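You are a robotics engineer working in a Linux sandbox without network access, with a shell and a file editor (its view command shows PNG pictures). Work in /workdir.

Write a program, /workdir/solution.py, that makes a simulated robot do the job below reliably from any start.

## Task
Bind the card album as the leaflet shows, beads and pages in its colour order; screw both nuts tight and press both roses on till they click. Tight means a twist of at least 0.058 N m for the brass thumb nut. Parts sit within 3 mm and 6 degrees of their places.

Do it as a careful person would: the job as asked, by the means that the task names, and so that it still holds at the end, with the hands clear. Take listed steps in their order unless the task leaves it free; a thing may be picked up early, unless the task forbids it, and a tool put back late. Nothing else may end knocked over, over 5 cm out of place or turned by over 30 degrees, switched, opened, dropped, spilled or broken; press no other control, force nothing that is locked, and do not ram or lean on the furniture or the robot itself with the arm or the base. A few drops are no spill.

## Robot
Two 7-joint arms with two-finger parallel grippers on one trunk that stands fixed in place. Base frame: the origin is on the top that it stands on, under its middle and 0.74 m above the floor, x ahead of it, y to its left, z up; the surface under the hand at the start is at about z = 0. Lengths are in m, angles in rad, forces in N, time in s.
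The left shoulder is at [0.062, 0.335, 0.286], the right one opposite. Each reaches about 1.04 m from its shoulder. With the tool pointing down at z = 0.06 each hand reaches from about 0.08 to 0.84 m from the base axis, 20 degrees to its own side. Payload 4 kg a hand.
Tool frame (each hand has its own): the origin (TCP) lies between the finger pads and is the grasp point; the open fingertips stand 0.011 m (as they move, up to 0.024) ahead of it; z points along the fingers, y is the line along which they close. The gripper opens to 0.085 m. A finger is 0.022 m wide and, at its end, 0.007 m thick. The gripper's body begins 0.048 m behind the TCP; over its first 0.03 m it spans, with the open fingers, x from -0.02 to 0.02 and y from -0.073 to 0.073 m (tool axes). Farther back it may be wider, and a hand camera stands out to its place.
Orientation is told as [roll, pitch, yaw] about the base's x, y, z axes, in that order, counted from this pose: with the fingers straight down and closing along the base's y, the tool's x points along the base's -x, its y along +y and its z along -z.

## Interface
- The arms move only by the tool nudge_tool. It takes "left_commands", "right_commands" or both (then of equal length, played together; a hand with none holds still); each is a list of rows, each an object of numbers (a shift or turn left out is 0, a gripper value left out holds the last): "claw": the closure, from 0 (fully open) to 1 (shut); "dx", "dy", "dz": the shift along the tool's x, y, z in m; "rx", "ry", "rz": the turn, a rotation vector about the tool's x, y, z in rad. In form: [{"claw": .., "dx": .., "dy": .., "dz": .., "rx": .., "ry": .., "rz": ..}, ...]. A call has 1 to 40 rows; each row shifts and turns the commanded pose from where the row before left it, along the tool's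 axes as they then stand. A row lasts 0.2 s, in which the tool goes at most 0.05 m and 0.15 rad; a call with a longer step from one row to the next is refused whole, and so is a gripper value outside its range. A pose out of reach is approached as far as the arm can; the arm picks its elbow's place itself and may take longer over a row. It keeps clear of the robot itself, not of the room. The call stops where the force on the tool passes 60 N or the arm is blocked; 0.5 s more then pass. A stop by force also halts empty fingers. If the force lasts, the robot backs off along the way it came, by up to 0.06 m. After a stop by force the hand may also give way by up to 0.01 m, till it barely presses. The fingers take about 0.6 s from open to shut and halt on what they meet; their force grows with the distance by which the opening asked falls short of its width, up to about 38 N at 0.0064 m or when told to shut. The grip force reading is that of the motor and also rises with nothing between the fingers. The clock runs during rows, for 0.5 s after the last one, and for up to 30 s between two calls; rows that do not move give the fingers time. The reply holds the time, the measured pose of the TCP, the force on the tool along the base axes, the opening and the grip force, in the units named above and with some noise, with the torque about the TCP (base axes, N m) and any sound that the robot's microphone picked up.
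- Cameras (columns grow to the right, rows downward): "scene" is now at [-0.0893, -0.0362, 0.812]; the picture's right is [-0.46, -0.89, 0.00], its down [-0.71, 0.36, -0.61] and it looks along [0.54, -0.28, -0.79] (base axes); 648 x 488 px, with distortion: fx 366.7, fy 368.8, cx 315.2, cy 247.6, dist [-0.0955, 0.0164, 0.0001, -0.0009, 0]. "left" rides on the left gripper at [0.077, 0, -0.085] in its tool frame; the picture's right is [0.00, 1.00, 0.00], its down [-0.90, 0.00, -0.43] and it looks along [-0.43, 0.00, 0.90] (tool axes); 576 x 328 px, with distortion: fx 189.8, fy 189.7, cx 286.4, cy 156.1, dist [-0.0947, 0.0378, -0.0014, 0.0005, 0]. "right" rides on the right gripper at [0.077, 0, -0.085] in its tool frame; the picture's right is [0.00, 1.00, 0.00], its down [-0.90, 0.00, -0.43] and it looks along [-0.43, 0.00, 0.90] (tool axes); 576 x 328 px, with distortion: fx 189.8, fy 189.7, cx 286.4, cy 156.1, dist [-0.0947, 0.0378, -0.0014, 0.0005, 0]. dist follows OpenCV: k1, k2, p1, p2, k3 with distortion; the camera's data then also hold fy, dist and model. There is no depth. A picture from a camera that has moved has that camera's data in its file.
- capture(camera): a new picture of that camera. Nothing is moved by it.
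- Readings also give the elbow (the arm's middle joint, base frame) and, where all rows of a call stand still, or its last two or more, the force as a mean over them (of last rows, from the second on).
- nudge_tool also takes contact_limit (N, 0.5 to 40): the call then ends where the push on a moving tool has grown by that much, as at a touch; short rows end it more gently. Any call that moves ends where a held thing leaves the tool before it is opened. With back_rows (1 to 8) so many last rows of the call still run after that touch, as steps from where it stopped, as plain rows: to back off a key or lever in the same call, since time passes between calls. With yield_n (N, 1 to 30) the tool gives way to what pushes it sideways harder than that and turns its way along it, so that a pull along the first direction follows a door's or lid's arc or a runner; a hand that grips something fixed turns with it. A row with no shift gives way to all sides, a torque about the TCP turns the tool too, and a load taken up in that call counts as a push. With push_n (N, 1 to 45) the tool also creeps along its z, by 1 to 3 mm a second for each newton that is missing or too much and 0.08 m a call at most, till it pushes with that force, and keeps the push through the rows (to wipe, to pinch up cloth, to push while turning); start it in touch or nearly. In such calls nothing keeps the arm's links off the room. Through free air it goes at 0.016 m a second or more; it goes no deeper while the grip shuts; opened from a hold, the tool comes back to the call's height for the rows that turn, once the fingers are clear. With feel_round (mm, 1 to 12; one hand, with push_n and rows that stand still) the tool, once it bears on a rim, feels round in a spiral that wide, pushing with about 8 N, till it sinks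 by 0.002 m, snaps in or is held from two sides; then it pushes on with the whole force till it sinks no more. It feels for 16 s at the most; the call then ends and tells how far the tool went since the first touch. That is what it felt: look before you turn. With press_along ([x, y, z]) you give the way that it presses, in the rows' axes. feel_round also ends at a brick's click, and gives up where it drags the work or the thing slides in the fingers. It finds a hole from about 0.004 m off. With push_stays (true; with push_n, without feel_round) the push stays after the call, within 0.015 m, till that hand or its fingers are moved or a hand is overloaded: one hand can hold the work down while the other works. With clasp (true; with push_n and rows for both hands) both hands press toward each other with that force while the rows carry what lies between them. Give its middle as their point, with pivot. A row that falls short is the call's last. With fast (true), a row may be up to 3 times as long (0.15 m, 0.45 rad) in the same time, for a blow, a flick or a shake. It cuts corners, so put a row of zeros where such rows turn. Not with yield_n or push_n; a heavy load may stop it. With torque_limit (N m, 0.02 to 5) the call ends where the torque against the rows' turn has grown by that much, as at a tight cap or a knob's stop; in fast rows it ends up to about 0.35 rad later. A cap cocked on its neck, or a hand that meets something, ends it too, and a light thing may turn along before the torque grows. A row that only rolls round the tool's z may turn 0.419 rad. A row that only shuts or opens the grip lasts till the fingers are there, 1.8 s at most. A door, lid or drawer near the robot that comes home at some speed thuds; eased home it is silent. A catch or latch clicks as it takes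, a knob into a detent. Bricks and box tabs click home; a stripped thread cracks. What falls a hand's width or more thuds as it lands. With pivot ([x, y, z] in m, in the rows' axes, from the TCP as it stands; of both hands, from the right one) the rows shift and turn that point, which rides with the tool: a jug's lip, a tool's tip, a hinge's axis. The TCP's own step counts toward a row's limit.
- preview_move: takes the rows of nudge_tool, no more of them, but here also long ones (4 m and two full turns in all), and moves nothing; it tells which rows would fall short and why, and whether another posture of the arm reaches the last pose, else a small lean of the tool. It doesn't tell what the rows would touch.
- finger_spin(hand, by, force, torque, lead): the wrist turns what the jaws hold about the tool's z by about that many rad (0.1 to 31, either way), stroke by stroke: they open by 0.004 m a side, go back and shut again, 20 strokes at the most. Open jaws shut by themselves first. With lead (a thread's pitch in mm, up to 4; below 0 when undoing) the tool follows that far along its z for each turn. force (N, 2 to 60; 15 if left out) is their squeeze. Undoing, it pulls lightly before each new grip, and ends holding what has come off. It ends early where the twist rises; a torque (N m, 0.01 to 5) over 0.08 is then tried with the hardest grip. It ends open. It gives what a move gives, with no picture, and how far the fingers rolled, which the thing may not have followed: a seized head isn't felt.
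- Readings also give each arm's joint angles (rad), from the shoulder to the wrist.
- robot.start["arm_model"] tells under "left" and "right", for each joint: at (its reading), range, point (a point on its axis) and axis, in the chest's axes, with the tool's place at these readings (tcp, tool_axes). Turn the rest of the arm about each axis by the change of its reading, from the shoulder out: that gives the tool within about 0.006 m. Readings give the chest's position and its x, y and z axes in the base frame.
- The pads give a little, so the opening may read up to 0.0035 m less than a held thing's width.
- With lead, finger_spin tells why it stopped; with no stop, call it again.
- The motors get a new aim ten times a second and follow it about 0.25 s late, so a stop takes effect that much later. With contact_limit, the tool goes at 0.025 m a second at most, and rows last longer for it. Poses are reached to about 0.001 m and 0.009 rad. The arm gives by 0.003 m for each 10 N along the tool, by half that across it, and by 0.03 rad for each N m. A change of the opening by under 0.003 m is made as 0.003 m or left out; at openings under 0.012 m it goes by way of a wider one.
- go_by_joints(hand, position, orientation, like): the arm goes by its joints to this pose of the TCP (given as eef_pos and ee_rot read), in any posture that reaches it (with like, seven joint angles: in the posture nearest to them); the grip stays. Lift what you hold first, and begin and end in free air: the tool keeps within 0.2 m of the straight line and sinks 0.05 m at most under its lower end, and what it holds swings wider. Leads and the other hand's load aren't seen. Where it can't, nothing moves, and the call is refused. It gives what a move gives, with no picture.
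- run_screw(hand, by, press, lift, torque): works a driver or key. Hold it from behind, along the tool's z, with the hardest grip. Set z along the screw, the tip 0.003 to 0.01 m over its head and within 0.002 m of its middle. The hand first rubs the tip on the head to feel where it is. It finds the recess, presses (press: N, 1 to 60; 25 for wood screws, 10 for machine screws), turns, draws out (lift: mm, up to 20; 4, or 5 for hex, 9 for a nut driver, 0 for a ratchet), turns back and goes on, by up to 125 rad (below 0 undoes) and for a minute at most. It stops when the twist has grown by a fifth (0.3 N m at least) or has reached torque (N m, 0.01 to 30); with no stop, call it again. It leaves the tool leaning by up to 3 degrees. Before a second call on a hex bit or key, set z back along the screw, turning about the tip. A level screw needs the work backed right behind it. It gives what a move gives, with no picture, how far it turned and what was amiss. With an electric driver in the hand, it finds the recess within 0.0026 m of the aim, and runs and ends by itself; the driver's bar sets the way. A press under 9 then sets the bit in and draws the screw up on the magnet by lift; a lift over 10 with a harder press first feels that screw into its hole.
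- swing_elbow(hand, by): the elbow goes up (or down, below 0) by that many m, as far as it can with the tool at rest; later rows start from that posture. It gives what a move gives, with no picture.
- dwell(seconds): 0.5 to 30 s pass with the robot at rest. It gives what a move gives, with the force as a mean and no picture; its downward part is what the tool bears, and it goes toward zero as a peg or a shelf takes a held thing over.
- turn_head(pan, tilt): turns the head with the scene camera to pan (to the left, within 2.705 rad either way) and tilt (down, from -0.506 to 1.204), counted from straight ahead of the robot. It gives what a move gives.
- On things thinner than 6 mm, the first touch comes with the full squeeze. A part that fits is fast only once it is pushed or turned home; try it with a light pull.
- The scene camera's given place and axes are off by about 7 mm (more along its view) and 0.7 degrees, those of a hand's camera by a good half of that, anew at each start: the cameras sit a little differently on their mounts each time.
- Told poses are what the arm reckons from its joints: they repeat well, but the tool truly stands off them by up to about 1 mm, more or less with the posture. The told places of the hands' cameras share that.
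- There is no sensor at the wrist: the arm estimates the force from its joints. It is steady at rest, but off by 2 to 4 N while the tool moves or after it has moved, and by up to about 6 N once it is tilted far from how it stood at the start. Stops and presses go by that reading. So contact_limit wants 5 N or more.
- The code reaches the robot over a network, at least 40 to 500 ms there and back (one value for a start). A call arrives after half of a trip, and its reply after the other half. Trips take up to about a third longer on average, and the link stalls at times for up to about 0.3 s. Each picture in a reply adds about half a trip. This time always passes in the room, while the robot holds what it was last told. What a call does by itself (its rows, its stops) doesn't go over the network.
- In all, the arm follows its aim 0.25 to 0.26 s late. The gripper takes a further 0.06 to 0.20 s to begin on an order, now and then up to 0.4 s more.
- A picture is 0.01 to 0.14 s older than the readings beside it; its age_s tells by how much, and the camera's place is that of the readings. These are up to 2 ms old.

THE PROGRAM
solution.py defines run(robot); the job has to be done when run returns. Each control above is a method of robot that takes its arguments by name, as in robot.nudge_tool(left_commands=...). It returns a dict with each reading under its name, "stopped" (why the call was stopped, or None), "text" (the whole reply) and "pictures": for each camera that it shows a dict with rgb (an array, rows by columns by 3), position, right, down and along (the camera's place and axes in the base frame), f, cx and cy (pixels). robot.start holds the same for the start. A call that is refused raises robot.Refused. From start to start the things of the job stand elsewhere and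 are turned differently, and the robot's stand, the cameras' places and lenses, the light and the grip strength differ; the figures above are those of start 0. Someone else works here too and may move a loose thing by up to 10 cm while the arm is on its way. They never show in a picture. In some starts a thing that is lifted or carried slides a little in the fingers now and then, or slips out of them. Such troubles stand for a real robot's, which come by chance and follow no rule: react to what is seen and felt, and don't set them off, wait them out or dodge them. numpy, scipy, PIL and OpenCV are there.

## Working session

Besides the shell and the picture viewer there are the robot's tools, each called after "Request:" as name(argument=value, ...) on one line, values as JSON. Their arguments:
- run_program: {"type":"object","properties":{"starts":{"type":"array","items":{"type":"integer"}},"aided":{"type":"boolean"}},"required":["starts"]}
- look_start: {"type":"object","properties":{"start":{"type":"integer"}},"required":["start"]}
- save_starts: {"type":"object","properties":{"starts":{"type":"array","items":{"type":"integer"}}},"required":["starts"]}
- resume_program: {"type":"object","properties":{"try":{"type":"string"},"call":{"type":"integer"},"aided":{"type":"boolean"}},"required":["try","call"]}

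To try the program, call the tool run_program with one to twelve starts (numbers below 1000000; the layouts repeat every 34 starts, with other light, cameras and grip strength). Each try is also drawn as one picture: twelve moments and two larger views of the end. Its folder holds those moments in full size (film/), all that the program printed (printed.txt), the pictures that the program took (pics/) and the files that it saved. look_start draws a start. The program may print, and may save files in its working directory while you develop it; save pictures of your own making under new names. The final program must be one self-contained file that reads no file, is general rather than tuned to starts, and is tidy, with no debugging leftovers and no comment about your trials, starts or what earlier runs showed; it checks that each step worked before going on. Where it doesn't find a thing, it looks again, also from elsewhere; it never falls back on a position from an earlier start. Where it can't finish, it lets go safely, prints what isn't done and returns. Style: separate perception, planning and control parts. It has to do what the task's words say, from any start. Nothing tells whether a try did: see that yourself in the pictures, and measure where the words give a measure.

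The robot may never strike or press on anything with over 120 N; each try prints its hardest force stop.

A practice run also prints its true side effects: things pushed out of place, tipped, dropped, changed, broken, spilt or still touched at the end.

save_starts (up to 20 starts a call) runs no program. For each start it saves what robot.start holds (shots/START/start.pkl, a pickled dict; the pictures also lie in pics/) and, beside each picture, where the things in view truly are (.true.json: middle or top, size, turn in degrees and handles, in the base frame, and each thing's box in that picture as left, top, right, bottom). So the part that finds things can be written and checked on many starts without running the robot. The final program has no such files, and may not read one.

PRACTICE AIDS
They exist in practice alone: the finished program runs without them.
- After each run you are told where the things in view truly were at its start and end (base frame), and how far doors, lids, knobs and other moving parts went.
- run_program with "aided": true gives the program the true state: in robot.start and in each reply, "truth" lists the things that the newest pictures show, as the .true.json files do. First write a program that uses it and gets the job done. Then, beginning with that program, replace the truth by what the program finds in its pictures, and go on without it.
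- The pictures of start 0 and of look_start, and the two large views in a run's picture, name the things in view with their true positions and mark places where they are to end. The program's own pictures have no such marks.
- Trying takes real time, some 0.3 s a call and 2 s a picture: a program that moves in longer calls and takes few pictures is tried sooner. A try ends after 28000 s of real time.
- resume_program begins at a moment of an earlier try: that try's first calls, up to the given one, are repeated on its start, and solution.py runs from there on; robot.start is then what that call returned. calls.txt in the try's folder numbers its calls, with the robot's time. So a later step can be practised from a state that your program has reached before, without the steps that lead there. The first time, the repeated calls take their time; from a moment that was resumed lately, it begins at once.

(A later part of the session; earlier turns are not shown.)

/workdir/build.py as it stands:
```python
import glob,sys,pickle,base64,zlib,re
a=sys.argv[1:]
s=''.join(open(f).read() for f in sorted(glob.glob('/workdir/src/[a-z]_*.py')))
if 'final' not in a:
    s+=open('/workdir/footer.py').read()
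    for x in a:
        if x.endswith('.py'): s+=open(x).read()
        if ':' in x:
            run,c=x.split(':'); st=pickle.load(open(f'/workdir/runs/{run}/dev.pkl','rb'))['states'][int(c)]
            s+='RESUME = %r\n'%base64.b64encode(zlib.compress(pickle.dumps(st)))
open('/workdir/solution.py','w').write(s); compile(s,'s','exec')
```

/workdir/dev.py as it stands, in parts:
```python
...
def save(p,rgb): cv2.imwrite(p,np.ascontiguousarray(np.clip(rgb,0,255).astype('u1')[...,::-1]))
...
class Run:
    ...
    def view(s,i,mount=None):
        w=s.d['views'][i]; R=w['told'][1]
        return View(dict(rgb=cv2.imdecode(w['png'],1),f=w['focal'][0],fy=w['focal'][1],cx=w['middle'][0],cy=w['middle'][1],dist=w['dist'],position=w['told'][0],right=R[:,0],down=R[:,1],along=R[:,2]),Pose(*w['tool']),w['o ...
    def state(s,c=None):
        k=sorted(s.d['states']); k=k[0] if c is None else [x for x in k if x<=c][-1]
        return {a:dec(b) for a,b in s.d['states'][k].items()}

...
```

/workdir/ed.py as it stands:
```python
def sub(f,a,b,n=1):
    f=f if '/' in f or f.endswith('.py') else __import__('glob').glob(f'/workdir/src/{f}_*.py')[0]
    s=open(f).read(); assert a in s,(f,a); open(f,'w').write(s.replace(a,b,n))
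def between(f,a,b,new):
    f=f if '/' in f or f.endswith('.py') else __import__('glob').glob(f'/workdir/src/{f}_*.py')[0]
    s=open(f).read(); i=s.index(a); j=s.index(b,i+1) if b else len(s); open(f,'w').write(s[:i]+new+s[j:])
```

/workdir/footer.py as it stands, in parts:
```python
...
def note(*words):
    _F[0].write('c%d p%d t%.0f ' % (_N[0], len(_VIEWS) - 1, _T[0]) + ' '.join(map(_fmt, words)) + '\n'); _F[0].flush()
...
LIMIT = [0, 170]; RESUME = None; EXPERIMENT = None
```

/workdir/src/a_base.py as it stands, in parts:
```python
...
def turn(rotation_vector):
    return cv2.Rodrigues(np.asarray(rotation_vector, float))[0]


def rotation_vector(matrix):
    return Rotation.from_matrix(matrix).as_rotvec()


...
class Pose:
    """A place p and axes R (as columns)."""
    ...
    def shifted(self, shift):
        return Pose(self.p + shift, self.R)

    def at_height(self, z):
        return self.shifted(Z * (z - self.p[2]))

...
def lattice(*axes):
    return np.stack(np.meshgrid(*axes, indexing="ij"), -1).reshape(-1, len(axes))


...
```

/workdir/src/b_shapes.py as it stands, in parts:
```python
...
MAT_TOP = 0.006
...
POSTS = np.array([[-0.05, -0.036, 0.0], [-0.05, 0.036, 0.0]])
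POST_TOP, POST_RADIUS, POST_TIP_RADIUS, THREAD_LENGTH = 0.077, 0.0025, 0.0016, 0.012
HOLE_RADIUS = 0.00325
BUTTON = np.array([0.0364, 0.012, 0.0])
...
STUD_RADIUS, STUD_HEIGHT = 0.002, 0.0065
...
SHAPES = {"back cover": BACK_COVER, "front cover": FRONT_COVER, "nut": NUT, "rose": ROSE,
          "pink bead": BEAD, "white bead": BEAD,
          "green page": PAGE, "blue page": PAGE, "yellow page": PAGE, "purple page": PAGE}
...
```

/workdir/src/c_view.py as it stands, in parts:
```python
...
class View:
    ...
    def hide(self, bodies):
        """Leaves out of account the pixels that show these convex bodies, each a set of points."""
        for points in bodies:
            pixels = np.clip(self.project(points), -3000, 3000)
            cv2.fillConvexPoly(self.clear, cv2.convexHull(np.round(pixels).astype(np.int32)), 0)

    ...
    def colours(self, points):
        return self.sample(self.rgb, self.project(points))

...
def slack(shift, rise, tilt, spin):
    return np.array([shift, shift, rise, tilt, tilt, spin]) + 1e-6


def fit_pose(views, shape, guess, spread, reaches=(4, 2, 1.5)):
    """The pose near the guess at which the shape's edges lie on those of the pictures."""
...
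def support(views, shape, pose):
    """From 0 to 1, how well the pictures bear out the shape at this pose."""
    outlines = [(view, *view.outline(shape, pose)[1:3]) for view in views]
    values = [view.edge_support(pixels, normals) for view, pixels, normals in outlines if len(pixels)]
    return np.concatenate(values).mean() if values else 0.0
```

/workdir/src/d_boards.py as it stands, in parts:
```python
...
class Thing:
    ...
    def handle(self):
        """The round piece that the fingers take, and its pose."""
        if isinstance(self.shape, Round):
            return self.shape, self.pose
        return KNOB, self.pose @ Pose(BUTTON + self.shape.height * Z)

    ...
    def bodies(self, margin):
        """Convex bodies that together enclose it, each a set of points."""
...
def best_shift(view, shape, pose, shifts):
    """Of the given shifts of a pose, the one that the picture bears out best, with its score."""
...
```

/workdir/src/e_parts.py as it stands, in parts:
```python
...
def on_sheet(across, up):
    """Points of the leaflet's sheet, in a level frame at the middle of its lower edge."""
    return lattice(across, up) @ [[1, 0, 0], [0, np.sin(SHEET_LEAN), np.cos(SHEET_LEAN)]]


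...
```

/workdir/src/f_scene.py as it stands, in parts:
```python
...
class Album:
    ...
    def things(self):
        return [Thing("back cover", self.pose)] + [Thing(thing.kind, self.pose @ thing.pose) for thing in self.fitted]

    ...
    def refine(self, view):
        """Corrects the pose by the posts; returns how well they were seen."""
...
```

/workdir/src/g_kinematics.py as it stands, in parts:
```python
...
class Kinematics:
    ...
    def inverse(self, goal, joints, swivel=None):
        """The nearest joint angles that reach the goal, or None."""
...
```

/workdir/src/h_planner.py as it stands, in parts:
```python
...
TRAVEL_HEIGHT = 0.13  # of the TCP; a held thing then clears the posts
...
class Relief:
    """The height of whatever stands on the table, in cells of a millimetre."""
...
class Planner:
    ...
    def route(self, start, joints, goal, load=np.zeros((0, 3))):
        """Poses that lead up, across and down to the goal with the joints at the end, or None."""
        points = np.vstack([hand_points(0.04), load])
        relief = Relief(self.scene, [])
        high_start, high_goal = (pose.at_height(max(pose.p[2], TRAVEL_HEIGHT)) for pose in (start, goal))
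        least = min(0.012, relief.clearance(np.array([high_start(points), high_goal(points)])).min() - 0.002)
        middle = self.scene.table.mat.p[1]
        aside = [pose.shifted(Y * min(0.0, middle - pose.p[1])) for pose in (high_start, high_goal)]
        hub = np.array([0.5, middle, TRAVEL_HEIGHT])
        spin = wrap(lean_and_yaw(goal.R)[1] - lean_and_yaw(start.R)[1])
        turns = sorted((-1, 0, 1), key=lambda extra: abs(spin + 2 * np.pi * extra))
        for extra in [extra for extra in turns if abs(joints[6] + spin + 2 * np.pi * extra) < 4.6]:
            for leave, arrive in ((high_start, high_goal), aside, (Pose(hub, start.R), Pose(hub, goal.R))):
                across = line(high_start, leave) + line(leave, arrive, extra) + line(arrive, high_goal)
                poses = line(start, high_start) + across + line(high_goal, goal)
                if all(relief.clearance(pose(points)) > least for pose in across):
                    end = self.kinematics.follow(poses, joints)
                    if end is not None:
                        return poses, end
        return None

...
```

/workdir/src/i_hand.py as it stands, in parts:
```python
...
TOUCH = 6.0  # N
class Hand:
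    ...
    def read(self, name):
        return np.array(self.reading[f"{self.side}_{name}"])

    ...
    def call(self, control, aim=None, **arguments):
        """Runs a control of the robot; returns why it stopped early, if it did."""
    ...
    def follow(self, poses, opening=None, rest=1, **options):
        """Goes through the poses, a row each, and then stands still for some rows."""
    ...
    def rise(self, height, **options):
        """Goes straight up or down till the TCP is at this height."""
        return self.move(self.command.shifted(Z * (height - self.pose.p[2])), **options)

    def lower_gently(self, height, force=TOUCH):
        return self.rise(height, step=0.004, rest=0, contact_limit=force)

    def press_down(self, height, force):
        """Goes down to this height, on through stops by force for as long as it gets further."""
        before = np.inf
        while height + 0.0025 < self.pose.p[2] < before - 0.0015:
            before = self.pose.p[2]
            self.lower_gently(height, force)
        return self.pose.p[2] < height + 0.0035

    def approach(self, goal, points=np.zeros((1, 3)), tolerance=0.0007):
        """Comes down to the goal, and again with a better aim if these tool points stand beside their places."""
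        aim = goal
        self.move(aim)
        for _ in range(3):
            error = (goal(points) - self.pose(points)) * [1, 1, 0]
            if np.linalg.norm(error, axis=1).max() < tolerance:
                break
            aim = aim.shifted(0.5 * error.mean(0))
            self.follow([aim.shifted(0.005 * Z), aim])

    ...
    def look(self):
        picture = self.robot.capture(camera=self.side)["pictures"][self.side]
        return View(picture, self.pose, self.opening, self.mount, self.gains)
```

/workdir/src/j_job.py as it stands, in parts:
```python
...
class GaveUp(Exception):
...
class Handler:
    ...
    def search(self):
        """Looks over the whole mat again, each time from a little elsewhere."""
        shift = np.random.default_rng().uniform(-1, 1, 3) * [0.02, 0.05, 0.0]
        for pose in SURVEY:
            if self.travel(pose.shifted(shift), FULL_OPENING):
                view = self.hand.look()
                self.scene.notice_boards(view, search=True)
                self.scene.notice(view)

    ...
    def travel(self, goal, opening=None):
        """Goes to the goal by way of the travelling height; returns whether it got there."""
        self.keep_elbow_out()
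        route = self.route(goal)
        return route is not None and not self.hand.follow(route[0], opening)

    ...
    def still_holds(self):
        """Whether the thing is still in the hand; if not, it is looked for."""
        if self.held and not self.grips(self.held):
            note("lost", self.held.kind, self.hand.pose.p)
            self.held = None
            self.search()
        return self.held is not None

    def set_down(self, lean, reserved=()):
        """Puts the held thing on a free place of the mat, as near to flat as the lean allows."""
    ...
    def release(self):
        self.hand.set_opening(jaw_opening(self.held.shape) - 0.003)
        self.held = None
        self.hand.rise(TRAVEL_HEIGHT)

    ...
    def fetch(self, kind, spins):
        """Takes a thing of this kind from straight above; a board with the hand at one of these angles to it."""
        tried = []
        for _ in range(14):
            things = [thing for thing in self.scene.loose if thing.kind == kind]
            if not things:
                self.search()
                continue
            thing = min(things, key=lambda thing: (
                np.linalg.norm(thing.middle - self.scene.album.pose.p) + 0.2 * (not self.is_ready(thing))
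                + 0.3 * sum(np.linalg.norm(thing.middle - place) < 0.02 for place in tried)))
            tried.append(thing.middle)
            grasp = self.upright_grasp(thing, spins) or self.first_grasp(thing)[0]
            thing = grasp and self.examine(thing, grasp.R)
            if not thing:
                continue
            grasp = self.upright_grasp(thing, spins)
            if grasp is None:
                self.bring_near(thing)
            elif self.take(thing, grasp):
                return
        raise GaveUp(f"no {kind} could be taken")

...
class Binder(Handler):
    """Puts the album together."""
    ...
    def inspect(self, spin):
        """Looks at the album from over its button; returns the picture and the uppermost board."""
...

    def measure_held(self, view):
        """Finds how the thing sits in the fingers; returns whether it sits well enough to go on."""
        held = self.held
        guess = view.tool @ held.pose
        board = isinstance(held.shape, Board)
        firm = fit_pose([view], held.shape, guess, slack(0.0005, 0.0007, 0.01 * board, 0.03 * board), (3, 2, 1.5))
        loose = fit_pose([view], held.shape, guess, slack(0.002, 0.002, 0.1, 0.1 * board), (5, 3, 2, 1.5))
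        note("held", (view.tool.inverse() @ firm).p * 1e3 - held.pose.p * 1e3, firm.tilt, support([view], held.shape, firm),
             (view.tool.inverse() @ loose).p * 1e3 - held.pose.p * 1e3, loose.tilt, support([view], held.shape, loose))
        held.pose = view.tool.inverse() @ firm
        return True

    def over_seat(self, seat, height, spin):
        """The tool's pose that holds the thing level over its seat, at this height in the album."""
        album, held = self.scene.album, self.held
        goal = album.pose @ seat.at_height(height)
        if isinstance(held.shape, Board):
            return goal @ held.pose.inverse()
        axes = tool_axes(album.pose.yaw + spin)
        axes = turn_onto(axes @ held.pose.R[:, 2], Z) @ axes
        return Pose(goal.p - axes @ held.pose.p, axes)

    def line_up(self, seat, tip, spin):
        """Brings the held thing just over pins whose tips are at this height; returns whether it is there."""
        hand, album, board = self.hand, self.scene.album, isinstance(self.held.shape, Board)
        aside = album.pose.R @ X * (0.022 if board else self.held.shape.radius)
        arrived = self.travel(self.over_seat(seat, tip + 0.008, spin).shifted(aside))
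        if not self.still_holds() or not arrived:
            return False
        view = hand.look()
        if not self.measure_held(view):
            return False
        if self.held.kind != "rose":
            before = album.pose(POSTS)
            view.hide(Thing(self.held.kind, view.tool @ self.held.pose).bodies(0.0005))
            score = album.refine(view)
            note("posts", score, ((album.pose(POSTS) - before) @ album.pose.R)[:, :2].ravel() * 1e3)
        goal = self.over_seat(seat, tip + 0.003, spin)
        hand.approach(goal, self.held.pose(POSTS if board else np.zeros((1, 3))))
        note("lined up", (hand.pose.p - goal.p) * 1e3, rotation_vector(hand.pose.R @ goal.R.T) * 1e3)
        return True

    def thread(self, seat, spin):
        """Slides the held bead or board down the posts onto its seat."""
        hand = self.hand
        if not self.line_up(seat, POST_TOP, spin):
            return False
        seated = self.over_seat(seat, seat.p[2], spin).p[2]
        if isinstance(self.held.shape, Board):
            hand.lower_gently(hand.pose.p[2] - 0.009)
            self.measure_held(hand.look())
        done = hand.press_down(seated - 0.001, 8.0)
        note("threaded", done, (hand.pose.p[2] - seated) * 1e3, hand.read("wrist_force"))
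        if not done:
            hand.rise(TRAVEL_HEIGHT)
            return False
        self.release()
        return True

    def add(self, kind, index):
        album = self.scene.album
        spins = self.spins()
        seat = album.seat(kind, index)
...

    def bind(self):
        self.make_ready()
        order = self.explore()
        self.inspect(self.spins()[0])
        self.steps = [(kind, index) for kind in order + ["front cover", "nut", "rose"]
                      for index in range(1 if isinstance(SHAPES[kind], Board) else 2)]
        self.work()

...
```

View /workdir/start0/pics/000_scene.png

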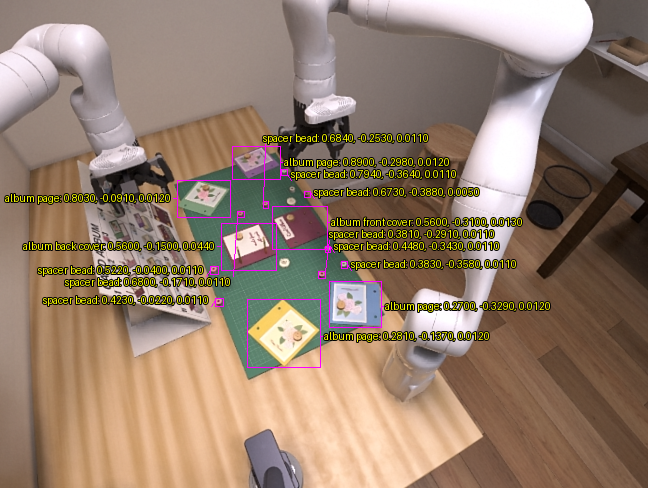

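```bash
cd /workdir; cat runs/011_start117/notes.txt | head -70; ls runs/011_start117; cat runs/013_start117/notes.txt | grep -E "TRIAL|page|ramp" | head -50
```

```text
c18 p7 t46 leaflet 0.425 ['pink bead', 'green page', 'white bead', 'blue page', 'pink bead', 'yellow page', 'white bead', 'purple page', 'pink bead']
c18 p7 t46 swing 1.508 0.182
c21 p8 t58 album [-0.2428 -0.1938  0.    ] 0.468 [-0.0567 -0.113  -0.0904] 0.009 0.761
c21 p8 t58 ===== pink bead 0
c21 p8 t58 swing 0.390 -0.033
c24 p9 t62 examined pink bead [ 0.4682 -0.2632  0.006 ] 0.000 0.887
c26 p10 t64 hover [ 0.5906 -0.1504 -0.022 ] 0.854 1.000
c26 p10 t64 flank [0.48 0.11]
c28 p10 t67 gripped 0.016 [-0.5   0.   24.96] [-0.5  -0.59 24.96]
c31 p11 t71 held [0.049  0.6105 0.3868] 0.000 0.635 [-0.1697  0.7269  0.9107] 0.035 0.656
c31 p11 t71 posts 0.665 [ 0.13 -0.05 -0.01 -0.05]
c32 p11 t72 lined up [ 0.1069  0.1912 -0.15  ] [-0.    0.   -3.02]
c33 p11 t77 threaded True 0.950 [-0.6  0.1  6. ]
c37 p12 t82 album [-0.3388  0.3086  0.    ] -7.431 [-0.1423 -0.104   0.0841] 0.006 0.769
c37 p12 t82 ===== pink bead 1
c39 p13 t84 examined pink bead [ 0.7031 -0.0994  0.006 ] 0.000 0.921
c41 p14 t86 hover [ 0.2565 -0.0513 -0.033 ] 0.881 1.000
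c41 p14 t86 flank [0.47 0.11]
c43 p14 t89 gripped 0.016 [-0.19  0.   25.47] [-0.19 -0.05 25.47]
c46 p15 t93 held [-0.3029  0.4243  0.116 ] 0.001 0.648 [-1.17  0.86  1.59] 0.045 0.684
c46 p15 t93 posts 0.635 [ 0.25 -0.47  0.23 -0.47]
c47 p15 t94 lined up [-0.5443  0.3902 -0.1871] [-0.    0.   -2.88]
c48 p15 t96   stop: nudge_tool stopped in row 6 (right hand): the force on the tool changed by as muc [0.5085, -0.1125, 0.1005] [-1.2, 0.6, 1.4]
c49 p15 t98   stop: nudge_tool stopped in row 3 (right hand): the force on the tool changed by as muc [0.5086, -0.1125, 0.1005] [-0.4, 1.1, 0.3]
c49 p15 t98 threaded False 64.413 [-0.4  1.1  0.3]
c52 p16 t100 held [-0.0696  0.312   0.3623] 0.002 0.632 [-0.55  0.46  1.08] 0.020 0.642
c52 p16 t100 posts 0.622 [-0.62  0.61 -0.44  0.61]
c54 p16 t103 lined up [-0.4358 -0.4161 -0.3494] [0.01 2.   1.65]
c55 p16 t108   stop: nudge_tool stopped in row 20 (right hand): the force on the tool changed by as mu [0.5084, -0.1132, 0.0373] [-0.8, 0.0, 1.7]
c55 p16 t108 threaded True 0.851 [-0.8  0.   1.7]
c59 p17 t112 album [-0.3824  0.3037  0.    ] 6.247 [-0.132  -0.0214 -0.0325] 0.008 0.768
c59 p17 t112 ===== green page 0
c61 p18 t118 examined green page [ 0.8877 -0.08    0.0061] 0.425 0.865
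c61 p18 t118 bring near green page -140.000 40.000
c63 p19 t121 hover [-0.4751 -0.3177  0.0041] 0.831 0.670
c65 p19 t124 gripped 0.022 [-14.6  -38.29  29.5 ] [-14.6  -38.49  29.49]
c68 p19 t132   stop: nudge_tool stopped in row 4 (right hand): the force on the tool changed by as muc [0.6973, -0.1271, 0.0389] [-1.6, 2.3, -0.9]
c70 p19 t135 swing 0.070 -0.064
c74 p20 t149 examined green page [ 0.6922 -0.0874  0.0058] 0.477 0.918
c76 p21 t152 hover [ 0.2485 -0.5033  0.2874] 0.906 0.910
c78 p21 t155 gripped 0.022 [ 37.15 -12.11  27.06] [ 37.15 -11.63  27.09]
c81 p22 t160 held [-0.62  0.81  1.19] 0.008 0.852 [-0.64  0.88  1.22] 0.009 0.853
c81 p22 t160 posts 0.703 [0.4  0.41 0.36 0.41]
c84 p22 t164 lined up [ 0.2291  0.3353 -0.1792] [-4.82 -2.21 -3.29]
c86 p23 t165 held [ 0.1267 -0.0803 -0.3013] 0.008 0.870 [ 0.1301 -0.0844 -0.2983] 0.008 0.870
c87 p23 t169 threaded True 0.721 [-0.5 -0.3  2.9]
c91 p24 t173 album [-0.0388 -0.2078  0.    ] -1.372 [0.0382 0.0443 0.5589] 0.005 0.847
c91 p24 t173 ===== white bead 0
c93 p25 t175 examined white bead [ 0.4267 -0.18    0.006 ] 0.000 0.919
c95 p26 t177 hover [ 0.3064  0.0009 -0.0266] 0.926 1.000
c95 p26 t177 flank [ 0.01 -0.08]
c97 p26 t181 gripped 0.016 [-0.2   0.   25.26] [-0.2  -0.9  25.26]
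c100 p27 t184 held [-0.0679  0.6577  0.0912] 0.004 0.402 [-0.1846  0.8975  0.7339] 0.038 0.427
c100 p27 t184 posts 0.668 [ 0.07  0.06 -0.1   0.06]
c101 p27 t186 lined up [-0.183   0.3805 -0.0501] [-2.    0.   -6.19]
c102 p27 t187   stop: nudge_tool stopped in row 5 (right hand): the force on the tool changed by as muc [0.5087, -0.184, 0.1003] [-0.2, 1.2, 0.3]
c103 p27 t188   stop: nudge_tool stopped in row 3 (right hand): the force on the tool changed by as muc [0.5087, -0.184, 0.1003] [-0.9, 1.3, 1.9]
c103 p27 t188 threaded False 51.950 [-0.9  1.3  1.9]
c106 p28 t191 held [-0.0193  0.2526  0.1611] 0.001 0.459 [-0.0342  0.2398  0.5477] 0.029 0.474
c106 p28 t191 posts 0.699 [-0.3   0.38 -0.18  0.38]
c107 p28 t192 lined up [ 0.14   -0.6514  0.0888] [-1.   -0.    5.53]
c108 p28 t194   stop: nudge_tool stopped in row 5 (right hand): the force on the tool changed by as muc [0.5076, -0.1843, 0.1] [0.0, -0.3, 1.5]
c109 p28 t195   stop: nudge_tool stopped in row 3 (right hand): the force on the tool changed by as muc [0.5076, -0.1843, 0.0996] [0.5, 0.1, 1.3]
c109 p28 t195 threaded False 51.089 [0.5 0.1 1.3]
c112 p29 t198 held [-0.277   0.2072 -0.2309] 0.002 0.514 [-0.4417  0.2901  0.2356] 0.024 0.512
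c112 p29 t198 posts 0.681 [-0.3   0.02 -0.15  0.02]
c114 p29 t200 lined up [0.2234 0.0328 0.3196] [-2.    0.01 -1.27]
c115 p29 t202   stop: nudge_tool stopped in row 5 (right hand): the force on the tool changed by as muc [0.508, -0.1851, 0.1001] [0.1, -0.1, 1.4]
c116 p29 t203   stop: nudge_tool stopped in row 3 (right hand): the force on the tool changed by as muc [0.5079, -0.1851, 0.1001] [-0.2, -0.3, 1.4]
c116 p29 t203 threaded False 51.820 [-0.2 -0.3  1.4]
calls.txt
dev.pkl
film
film.png
notes.txt
pics
printed.txt
solution.py
c102 p2 t192   ramp [1.1, 0.3, -10.7] [1.6 0.5 1.1]
c103 p2 t193 TRIAL 0.800 0 0.800 [1.0, 0.2, -13.2] False
c108 p3 t202   ramp [-0.0, 0.9, -11.2] [-1.2  0.6  0.2]
c109 p3 t203 TRIAL 0 0.800 0.800 [0.4, 0.8, -13.0] False
c114 p4 t213   ramp [-0.1, 0.2, -11.1] [-1.2 -0.2  1.7]
c115 p4 t214 TRIAL -0.600 0 0.800 [-0.9, -0.2, -12.6] False
c120 p5 t224   ramp [-0.3, -0.5, -11.7] [-0.3  0.   0.7]
c121 p5 t224 TRIAL 0 -0.800 0.800 [-0.4, -0.4, -12.6] False
c129 p6 t235 examined yellow page [ 0.2844 -0.1138  0.0065] 0.367 0.945
c139 p9 t248   page [-12.95 -13.01] 0.005 [-1.   0.2  0.6] [ 0.04 -0.01  0.07]
c139 p9 t248 TRIAL 0 0 0 [-0.2, -0.8, -13.8] False
c145 p11 t254   page [-13.62 -13.78] 0.006 [0.8 0.6 1. ] [-0.06  0.15  0.07]
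c145 p11 t254 TRIAL 0.900 0 0 [0.5, -0.3, -14.1] False
c152 p13 t262   page [-8.06 -7.73] 0.059 [-0.4 -0.2  0.6] [ 0.19 -0.07  0.17]
c152 p13 t262 TRIAL 0 0.900 0 [0.4, 0.6, -13.0] False
c158 p15 t268   page [-12.68 -11.99] 0.016 [0.1 0.  0.8] [0.04 0.13 0.14]
c158 p15 t268 TRIAL -0.900 0 0 [-0.9, -0.1, -13.7] False
c165 p17 t275   page [-13.25 -12.63] 0.011 [-0.9  0.9  0.4] [-0.07 -0.01  0.13]
c165 p17 t275 TRIAL 0 -0.900 0 [-0.1, -0.8, -13.6] False
c171 p18 t287   ramp [0.3, 0.4, -11.3] [-0.1  0.4  1. ]
c173 p19 t288   page [-12.25 -12.34] 0.013 [ 0.9 -0.3  0.3] [0.08 0.12 0.15]
c173 p19 t288 TRIAL 0.900 0 0.800 [0.3, -0.2, -13.1] False
c179 p20 t299   ramp [0.5, 1.5, -11.4] [0.5 0.4 1. ]
c181 p21 t300   page [-10.46 -10.39] 0.025 [0.2 1.5 0.5] [-0.22  0.11  0.04]
c181 p21 t300 TRIAL 0 0.900 0.800 [0.3, 1.0, -12.7] False
c186 p22 t310   ramp [-1.2, 0.1, -11.2] [ 0.7  0.5 -0.6]
c188 p23 t311   page [-12.82 -12.52] 0.006 [ 0.4  0.1 -0.5] [0.16 0.11 0.07]
c188 p23 t311 TRIAL -0.900 0 0.800 [-1.2, 0.2, -12.4] False
c193 p24 t321   ramp [0.7, -0.9, -10.9] [0.  0.3 0.7]
c195 p25 t322   page [-13.7  -13.31] 0.007 [ 0.5 -0.3 -0.5] [0.1  0.18 0.07]
c195 p25 t322 TRIAL 0 -0.900 0.800 [0.4, -1.0, -13.7] False
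c201 p27 t328   page [-10.29 -12.33] 0.040 [0.6 0.4 0.9] [0.06 0.24 0.13]
c201 p27 t328 TRIAL 2.500 0 0 [2.3, -0.5, -13.4] False
```

```bash
cd /workdir; ls v | head -80; cat > t6.py <<'E'
from dev import *
r=Run('011_start117'); v=r.view(7); st=r.state(); L=st['scene'].leaflet
xs=np.linspace(-.215,.215,1300); ups=np.linspace(.33,0,1000)
P=L(on_sheet(xs,ups)).reshape(1300,1000,3).transpose(1,0,2)
save('v/leaf.png',v.colours(P.astype('f')))
E
python t6.py; cat runs/011_start117/printed.txt | head; cat shots/1/*.true.json 2>/dev/null | head -c 2500; ls shots | head -50
```

```text
007_start0.png
007_start31.png
a.png
b.png
l0.png
s0.png
s1.png
ion.py", line 1601, in add
    raise GaveUp("thread")
<run_path>.GaveUp: thread

0
1
10
11
12
13
14
15
16
17
18
19
2
20
21
22
23
24
25
26
27
28
29
3
30
31
32
33
34
35
36
4
5
6
68
69
7
70
8
9
```

View /workdir/v/leaf.png

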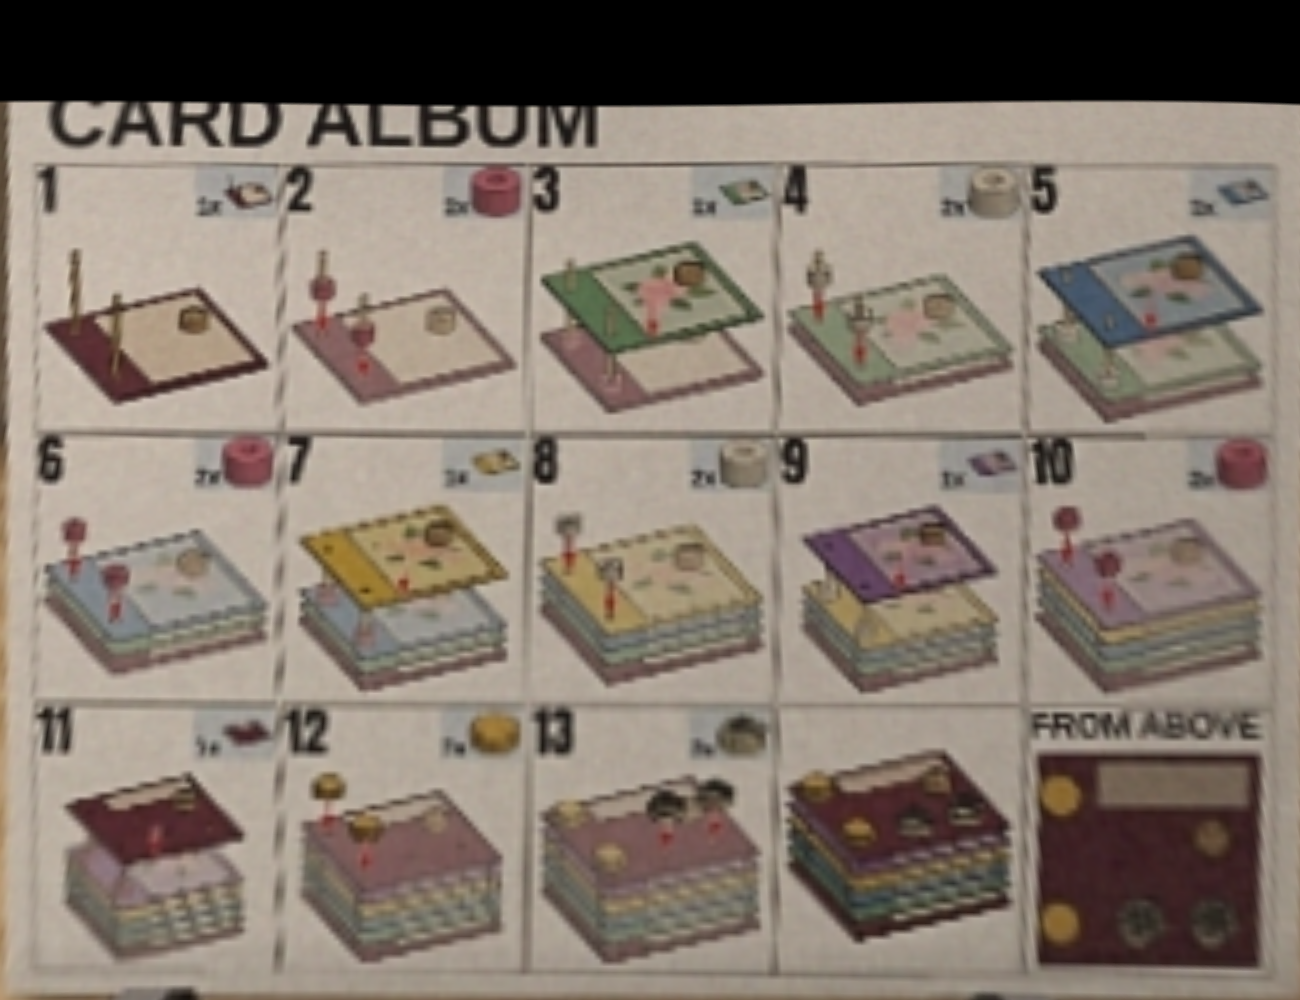

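```bash
cd /workdir; cat > e1.py <<'E'
from ed import *
sub('b','HOLE_RADIUS = 0.00325','HOLE_RADIUS = 0.0035')
sub('b','POST_TOP, POST_RADIUS, POST_TIP_RADIUS, THREAD_LENGTH = 0.077, 0.0025, 0.0016, 0.012','POST_TOP, POST_RADIUS, POST_TIP_RADIUS, THREAD_LENGTH = 0.077, 0.0025, 0.0016, 0.008')
sub('h','relief = Relief(self.scene, [])','relief = Relief(self.scene, [body for thing in self.scene.album.things() for body in thing.bodies(0.005)])')
sub('i','    def approach(','''    def circle_down(self, start, end, radius=0.0008):
        """Goes down between these heights in small circles, so that a bore finds its way over a step."""
        centre, heights = self.command, np.arange(start, end, -0.0002)
        circling = [centre.at_height(height).shifted(radius * turn(Z * 1.1 * row) @ X)
                    for row, height in enumerate(heights)]
        return self.follow(circling + [centre.at_height(end)])

    def approach(''')
between('j','    def measure_held(','    def over_seat(','''    def measure_held(self, view):
        """Finds how the thing sits in the fingers; returns whether it sits well enough to go on."""
        held = self.held
        fit = fit_held(view, held)
        note("held", (fit.pose.p - held.pose.p) * 1e3, rotation_vector(fit.pose.R @ held.pose.R.T) * 1e3, fit.score)
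        if fit.score > (0.6 if isinstance(held.shape, Board) else 0.25):
            held.pose = fit.pose
            return held.pose.tilt < 0.2
        return False

''')
between('j','    def line_up(','    def bind(','''    def line_up(self, seat, tip, spin):
        """Brings the held thing just over pins whose tips are at this height; returns whether it is there."""
        hand, album, board = self.hand, self.scene.album, isinstance(self.held.shape, Board)
        aside = album.pose.R @ X * (0.022 if board else self.held.shape.radius)
        for above in (0.05, 0.008)[not board or np.linalg.norm(hand.pose.p - album.pose(BUTTON + 0.11 * Z)) < 0.04:]:
            arrived = self.travel(self.over_seat(seat, tip + above, spin).shifted(aside))
            if not self.still_holds() or not arrived:
                return False
            view = hand.look()
            if not self.measure_held(view):
                return False
        if self.held.kind != "rose":
            before = album.pose(POSTS)
            view.hide(Thing(self.held.kind, view.tool @ self.held.pose).bodies(0.0005))
            score = album.refine(view)
            note("posts", score, ((album.pose(POSTS) - before) @ album.pose.R)[:, :2].ravel() * 1e3)
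            if score < 0.35:
                return False
        goal = self.over_seat(seat, tip + 0.003, spin)
        hand.approach(goal, self.held.pose(POSTS if board else np.zeros((1, 3))))
        note("lined up", (hand.pose.p - goal.p) * 1e3, rotation_vector(hand.pose.R @ goal.R.T) * 1e3)
        return True

    def sink_to(self, depth, seat, spin):
        """Lowers the held thing this far past the posts' tips; returns whether it went."""
        hand = self.hand
        went = hand.press_down(self.over_seat(seat, POST_TOP - depth, spin).p[2], TOUCH)
        if went and isinstance(self.held.shape, Board):
            self.measure_held(hand.look())
            holes = (hand.pose @ self.held.pose)(POSTS)[:, 2] - MAT_TOP - POST_TOP
            note("holes", holes * 1e3)
            return holes.max() < 0.004 - depth
        return went

    def thread(self, seat, spin):
        """Slides the held bead or board down the posts; returns whether it has reached its seat."""
        if not self.sink_to(0.0065, seat, spin):
            note("missed the tips", (self.hand.pose.p - self.over_seat(seat, POST_TOP, spin).p) * 1e3)
            return False
        step = self.over_seat(seat, POST_TOP - THREAD_LENGTH, spin).p[2]
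        self.hand.circle_down(step + 0.001, step - 0.003)
        if not self.sink_to(min(0.0145, POST_TOP - seat.p[2] + 0.001), seat, spin):
            note("caught on the step", (self.hand.pose.p - self.over_seat(seat, POST_TOP, spin).p) * 1e3)
            return False
        seated = (self.scene.album.pose @ seat)(BUTTON * isinstance(self.held.shape, Board))[2] + self.held.pose.p[2]
        done = self.hand.press_down(seated - 0.001, 8.0)
        note("threaded", done, (self.hand.pose.p[2] - seated) * 1e3, self.hand.read("wrist_force"))
        return done

    def screw(self, seat, spin):
        raise GaveUp("nut")

    def press_on(self, seat, spin):
        raise GaveUp("rose")

    def put_on(self, seat, spin):
        """Fits the held thing to the album and lets go of it; returns whether it did."""
        kind = self.held.kind
        fit = {"nut": self.screw, "rose": self.press_on}.get(kind, self.thread)
        tip = seat.p[2] + STUD_HEIGHT if kind == "rose" else POST_TOP
        for _ in range(3):
            if not self.line_up(seat, tip, spin):
                break
            if fit(seat, spin):
                self.release()
                return True
            self.hand.rise(TRAVEL_HEIGHT, step=0.008)
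        return False

    def add(self, kind, index):
        album = self.scene.album
        for _ in range(5):
            spins, seat = self.spins(), album.seat(kind, index)
            self.fetch(kind, spins)
            placed = self.put_on(seat, spins[0])
            if placed:
                album.fitted.append(Thing(kind, seat))
            elif self.still_holds():
                self.set_down(0.0)
            view, top = self.inspect(spins[0])
            if placed:
                pose = fit_pose([view], SHAPES[kind], album.pose @ seat, slack(0.001, 0.002, 0, 0))
                note("seated", (album.pose.inverse() @ pose).p * 1e3 - seat.p * 1e3, support([view], SHAPES[kind], pose))
                return
        raise GaveUp(f"the {kind} could not be fitted")

''')
sub('j','''        seated = (self.scene.album.pose @ seat)(BUTTON * isinstance(self.held.shape, Board))[2] + self.held.pose.p[2]
''','''        handle = (self.hand.pose @ self.held.pose)(BUTTON * isinstance(self.held.shape, Board))
        seated = self.hand.pose.p[2] - handle[2] + MAT_TOP + seat.p[2]
''')
s=open('src/f_scene.py').read()
s+='''

def fit_held(view, held):
    """A thing in the fingers, with its pose in the tool frame; it may have slid or turned between the pads."""
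    shape, guess = held.shape, view.tool @ held.pose
    if isinstance(shape, Round):
        poses = [fit_pose([view], shape, guess, slack(0.0006, 0.0007, 0, 0), (3, 2, 1.5))]
    else:
        poses = [fit_pose([view], shape, guess, slack(0.002, 0.002, 0.05, 0.03), (5, 3, 2, 1.5))]
    if support([view], shape, poses[0]) < (0.7 if isinstance(shape, Board) else 0.3):
        pivot = view.tool @ Pose(held.handle[1](Z * held.handle[0].shoulder / 2))
        shifts = lattice(np.linspace(-0.006, 0.006, 9), [0.0], np.linspace(-0.003, 0.006, 7)) @ view.tool.R.T
        swings = [best_shift(view, shape, pivot @ Pose(np.zeros(3), turn(Y * angle)) @ pivot.inverse() @ guess, shifts)
                  for angle in np.linspace(-0.6, 0.6, 41)]
        poses.append(fit_pose([view], shape, max(swings, key=lambda swing: swing[0])[1],
                              slack(0.001, 0.001, 0.03, 0.03), (3, 2, 1.5)))
    return max((Thing(held.kind, view.tool.inverse() @ pose, support([view], shape, pose)) for pose in poses),
               key=lambda fit: fit.score)
'''
open('src/f_scene.py','w').write(s)
E
python e1.py
cat > exp5.py <<'E'
def _screw(self, seat, spin):
    h=self.hand; z0=self.over_seat(seat, POST_TOP, spin).p[2]; LIMIT[0]=_T[0]
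    h.lower_gently(self.over_seat(seat, seat.p[2], spin).p[2], 5.0)
    note('nut touch', (h.pose.p[2]-z0)*1e3, h.read('wrist_force')); h.look()
    for k in range(5):
        st=h.call('finger_spin', hand='right', by=6.28, force=15, torque=0.075, lead=1.0)
        note('spin', (h.pose.p[2]-z0)*1e3, st, {a:b for a,b in h.reading.items() if a not in ('pictures','arm_model','truth','text') and not a.startswith('left')}, h.reading['text'][:400]); h.look()
        if st: break
    raise GaveUp('nut exp')
Binder.screw=_screw
E
python build.py exp5.py; python - <<'E'
from dev import *
r=Run('013_start117'); print(r.n)
for l in r.log[:3]: print(l[1],l[2],l[3]['text'][:900])
E
```

```text
28
nudge_tool {'right_commands': 5} t: 175.3
left_eef_pos: [0.3992, 0.1301, 0.528]
left_ee_rot: [-0.005, -0.009, -0.002]
left_wrist_force: [0.7, 1.7, 0.0]
left_wrist_torque: [-0.27, 0.24, -0.1]
left_gripper_width: 0.0852
left_gripper_force: 0.1
left_joint angles: [0.511, 0.271, -0.03, 0.817, 0.009, 2.046, 2.608]
left_elbow: [0.1611, 0.2801, 0.6911]
right_eef_pos: [0.4292, -0.1781, 0.1293]
right_ee_rot: [-0.002, -0.002, -0.003]
right_wrist_force: [0.5, 0.5, -0.5]
right_wrist_torque: [0.03, 0.19, 0.15]
right_gripper_width: 0.0848
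right_gripper_force: 0.1
right_joint angles: [-0.241, 0.651, -0.948, 1.909, -2.478, -0.93, -1.033]
right_elbow: [0.302, -0.398, 0.624]
right joints allow a turn about the tool's z of: [2.443, -4.712]
chest position: [-0.0001, -0.0001, 0.2858]
chest axes: [[1.0, 0.0, 0.0], [0.0, 1.0, 0.0], [0.0, 0.0, 1.0]]
head pan, tilt: [-0.237, 1.019]
capture {'camera': 'right'} taken
nudge_tool {'right_commands': 5} t: 178.0
left_eef_pos: [0.3992, 0.1303, 0.528]
left_ee_rot: [-0.005, -0.009, -0.002]
left_wrist_force: [0.7, 1.7, 0.0]
left_wrist_torque: [-0.25, 0.24, -0.1]
left_gripper_width: 0.0852
left_gripper_force: 0.0
left_joint angles: [0.511, 0.271, -0.03, 0.817, 0.009, 2.044, 2.608]
left_elbow: [0.1611, 0.2801, 0.6911]
right_eef_pos: [0.4254, -0.1795, 0.0541]
right_ee_rot: [-0.003, 0.0, -0.003]
right_wrist_force: [0.7, 0.3, 0.1]
right_wrist_torque: [0.11, 0.15, 0.06]
right_gripper_width: 0.0289
right_gripper_force: 0.1
right_joint angles: [-0.14, 0.763, -0.792, 1.995, -2.32, -0.742, -1.166]
right_elbow: [0.344, -0.377, 0.593]
right joints allow a turn about the tool's z of: [2.443, -4.712]
chest position: [-0.0001, -0.0001, 0.2858]
chest axes: [[1.0, 0.0, 0.0], [0.0, 1.0, 0.0], [0.0, 0.0, 1.0]]
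head pan, tilt: [-0.237, 1.019]
```

```bash
cd /workdir; cat > e1.py <<'E'
from ed import *
between('j','    def line_up(','        if self.held.kind != "rose":','''    def hover(self, seat, height, spin):
        """Brings the held thing beside its pins and looks; returns the picture if the thing sits well."""
        shape = self.held.shape
        aside = self.scene.album.pose.R @ X * (0.022 if isinstance(shape, Board) else shape.radius)
        arrived = self.travel(self.over_seat(seat, height, spin).shifted(aside))
        view = self.hand.look() if self.still_holds() and arrived else None
        return view if view and self.measure_held(view) else None

    def line_up(self, seat, tip, spin):
        """Brings the held thing just over pins whose tips are at this height; returns whether it is there."""
        hand, album, board = self.hand, self.scene.album, isinstance(self.held.shape, Board)
        view = self.hover(seat, tip + 0.008, spin)
        if view is None:
            return False
''')
sub('j','''        for _ in range(3):
            if not self.line_up''','''        if isinstance(self.held.shape, Board) and not self.hover(seat, tip + 0.05, spin):
            return False
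        for _ in range(3):
            if not self.line_up''')
sub('j','''        tried = []
        for _ in range(14):
            things = [thing for thing in self.scene.loose if thing.kind == kind]
            if not things:
                self.search()
                continue
''','''        tried, searches = [], 0
        while len(tried) < 12 and searches < 3:
            things = [thing for thing in self.scene.loose if thing.kind == kind]
            if not things:
                searches += 1
                self.search()
                continue
''')
sub('j','''        shift = np.random''','''        note("search")
        shift = np.random''')
E
python e1.py; python build.py exp5.py
```

```text
(no output)
```

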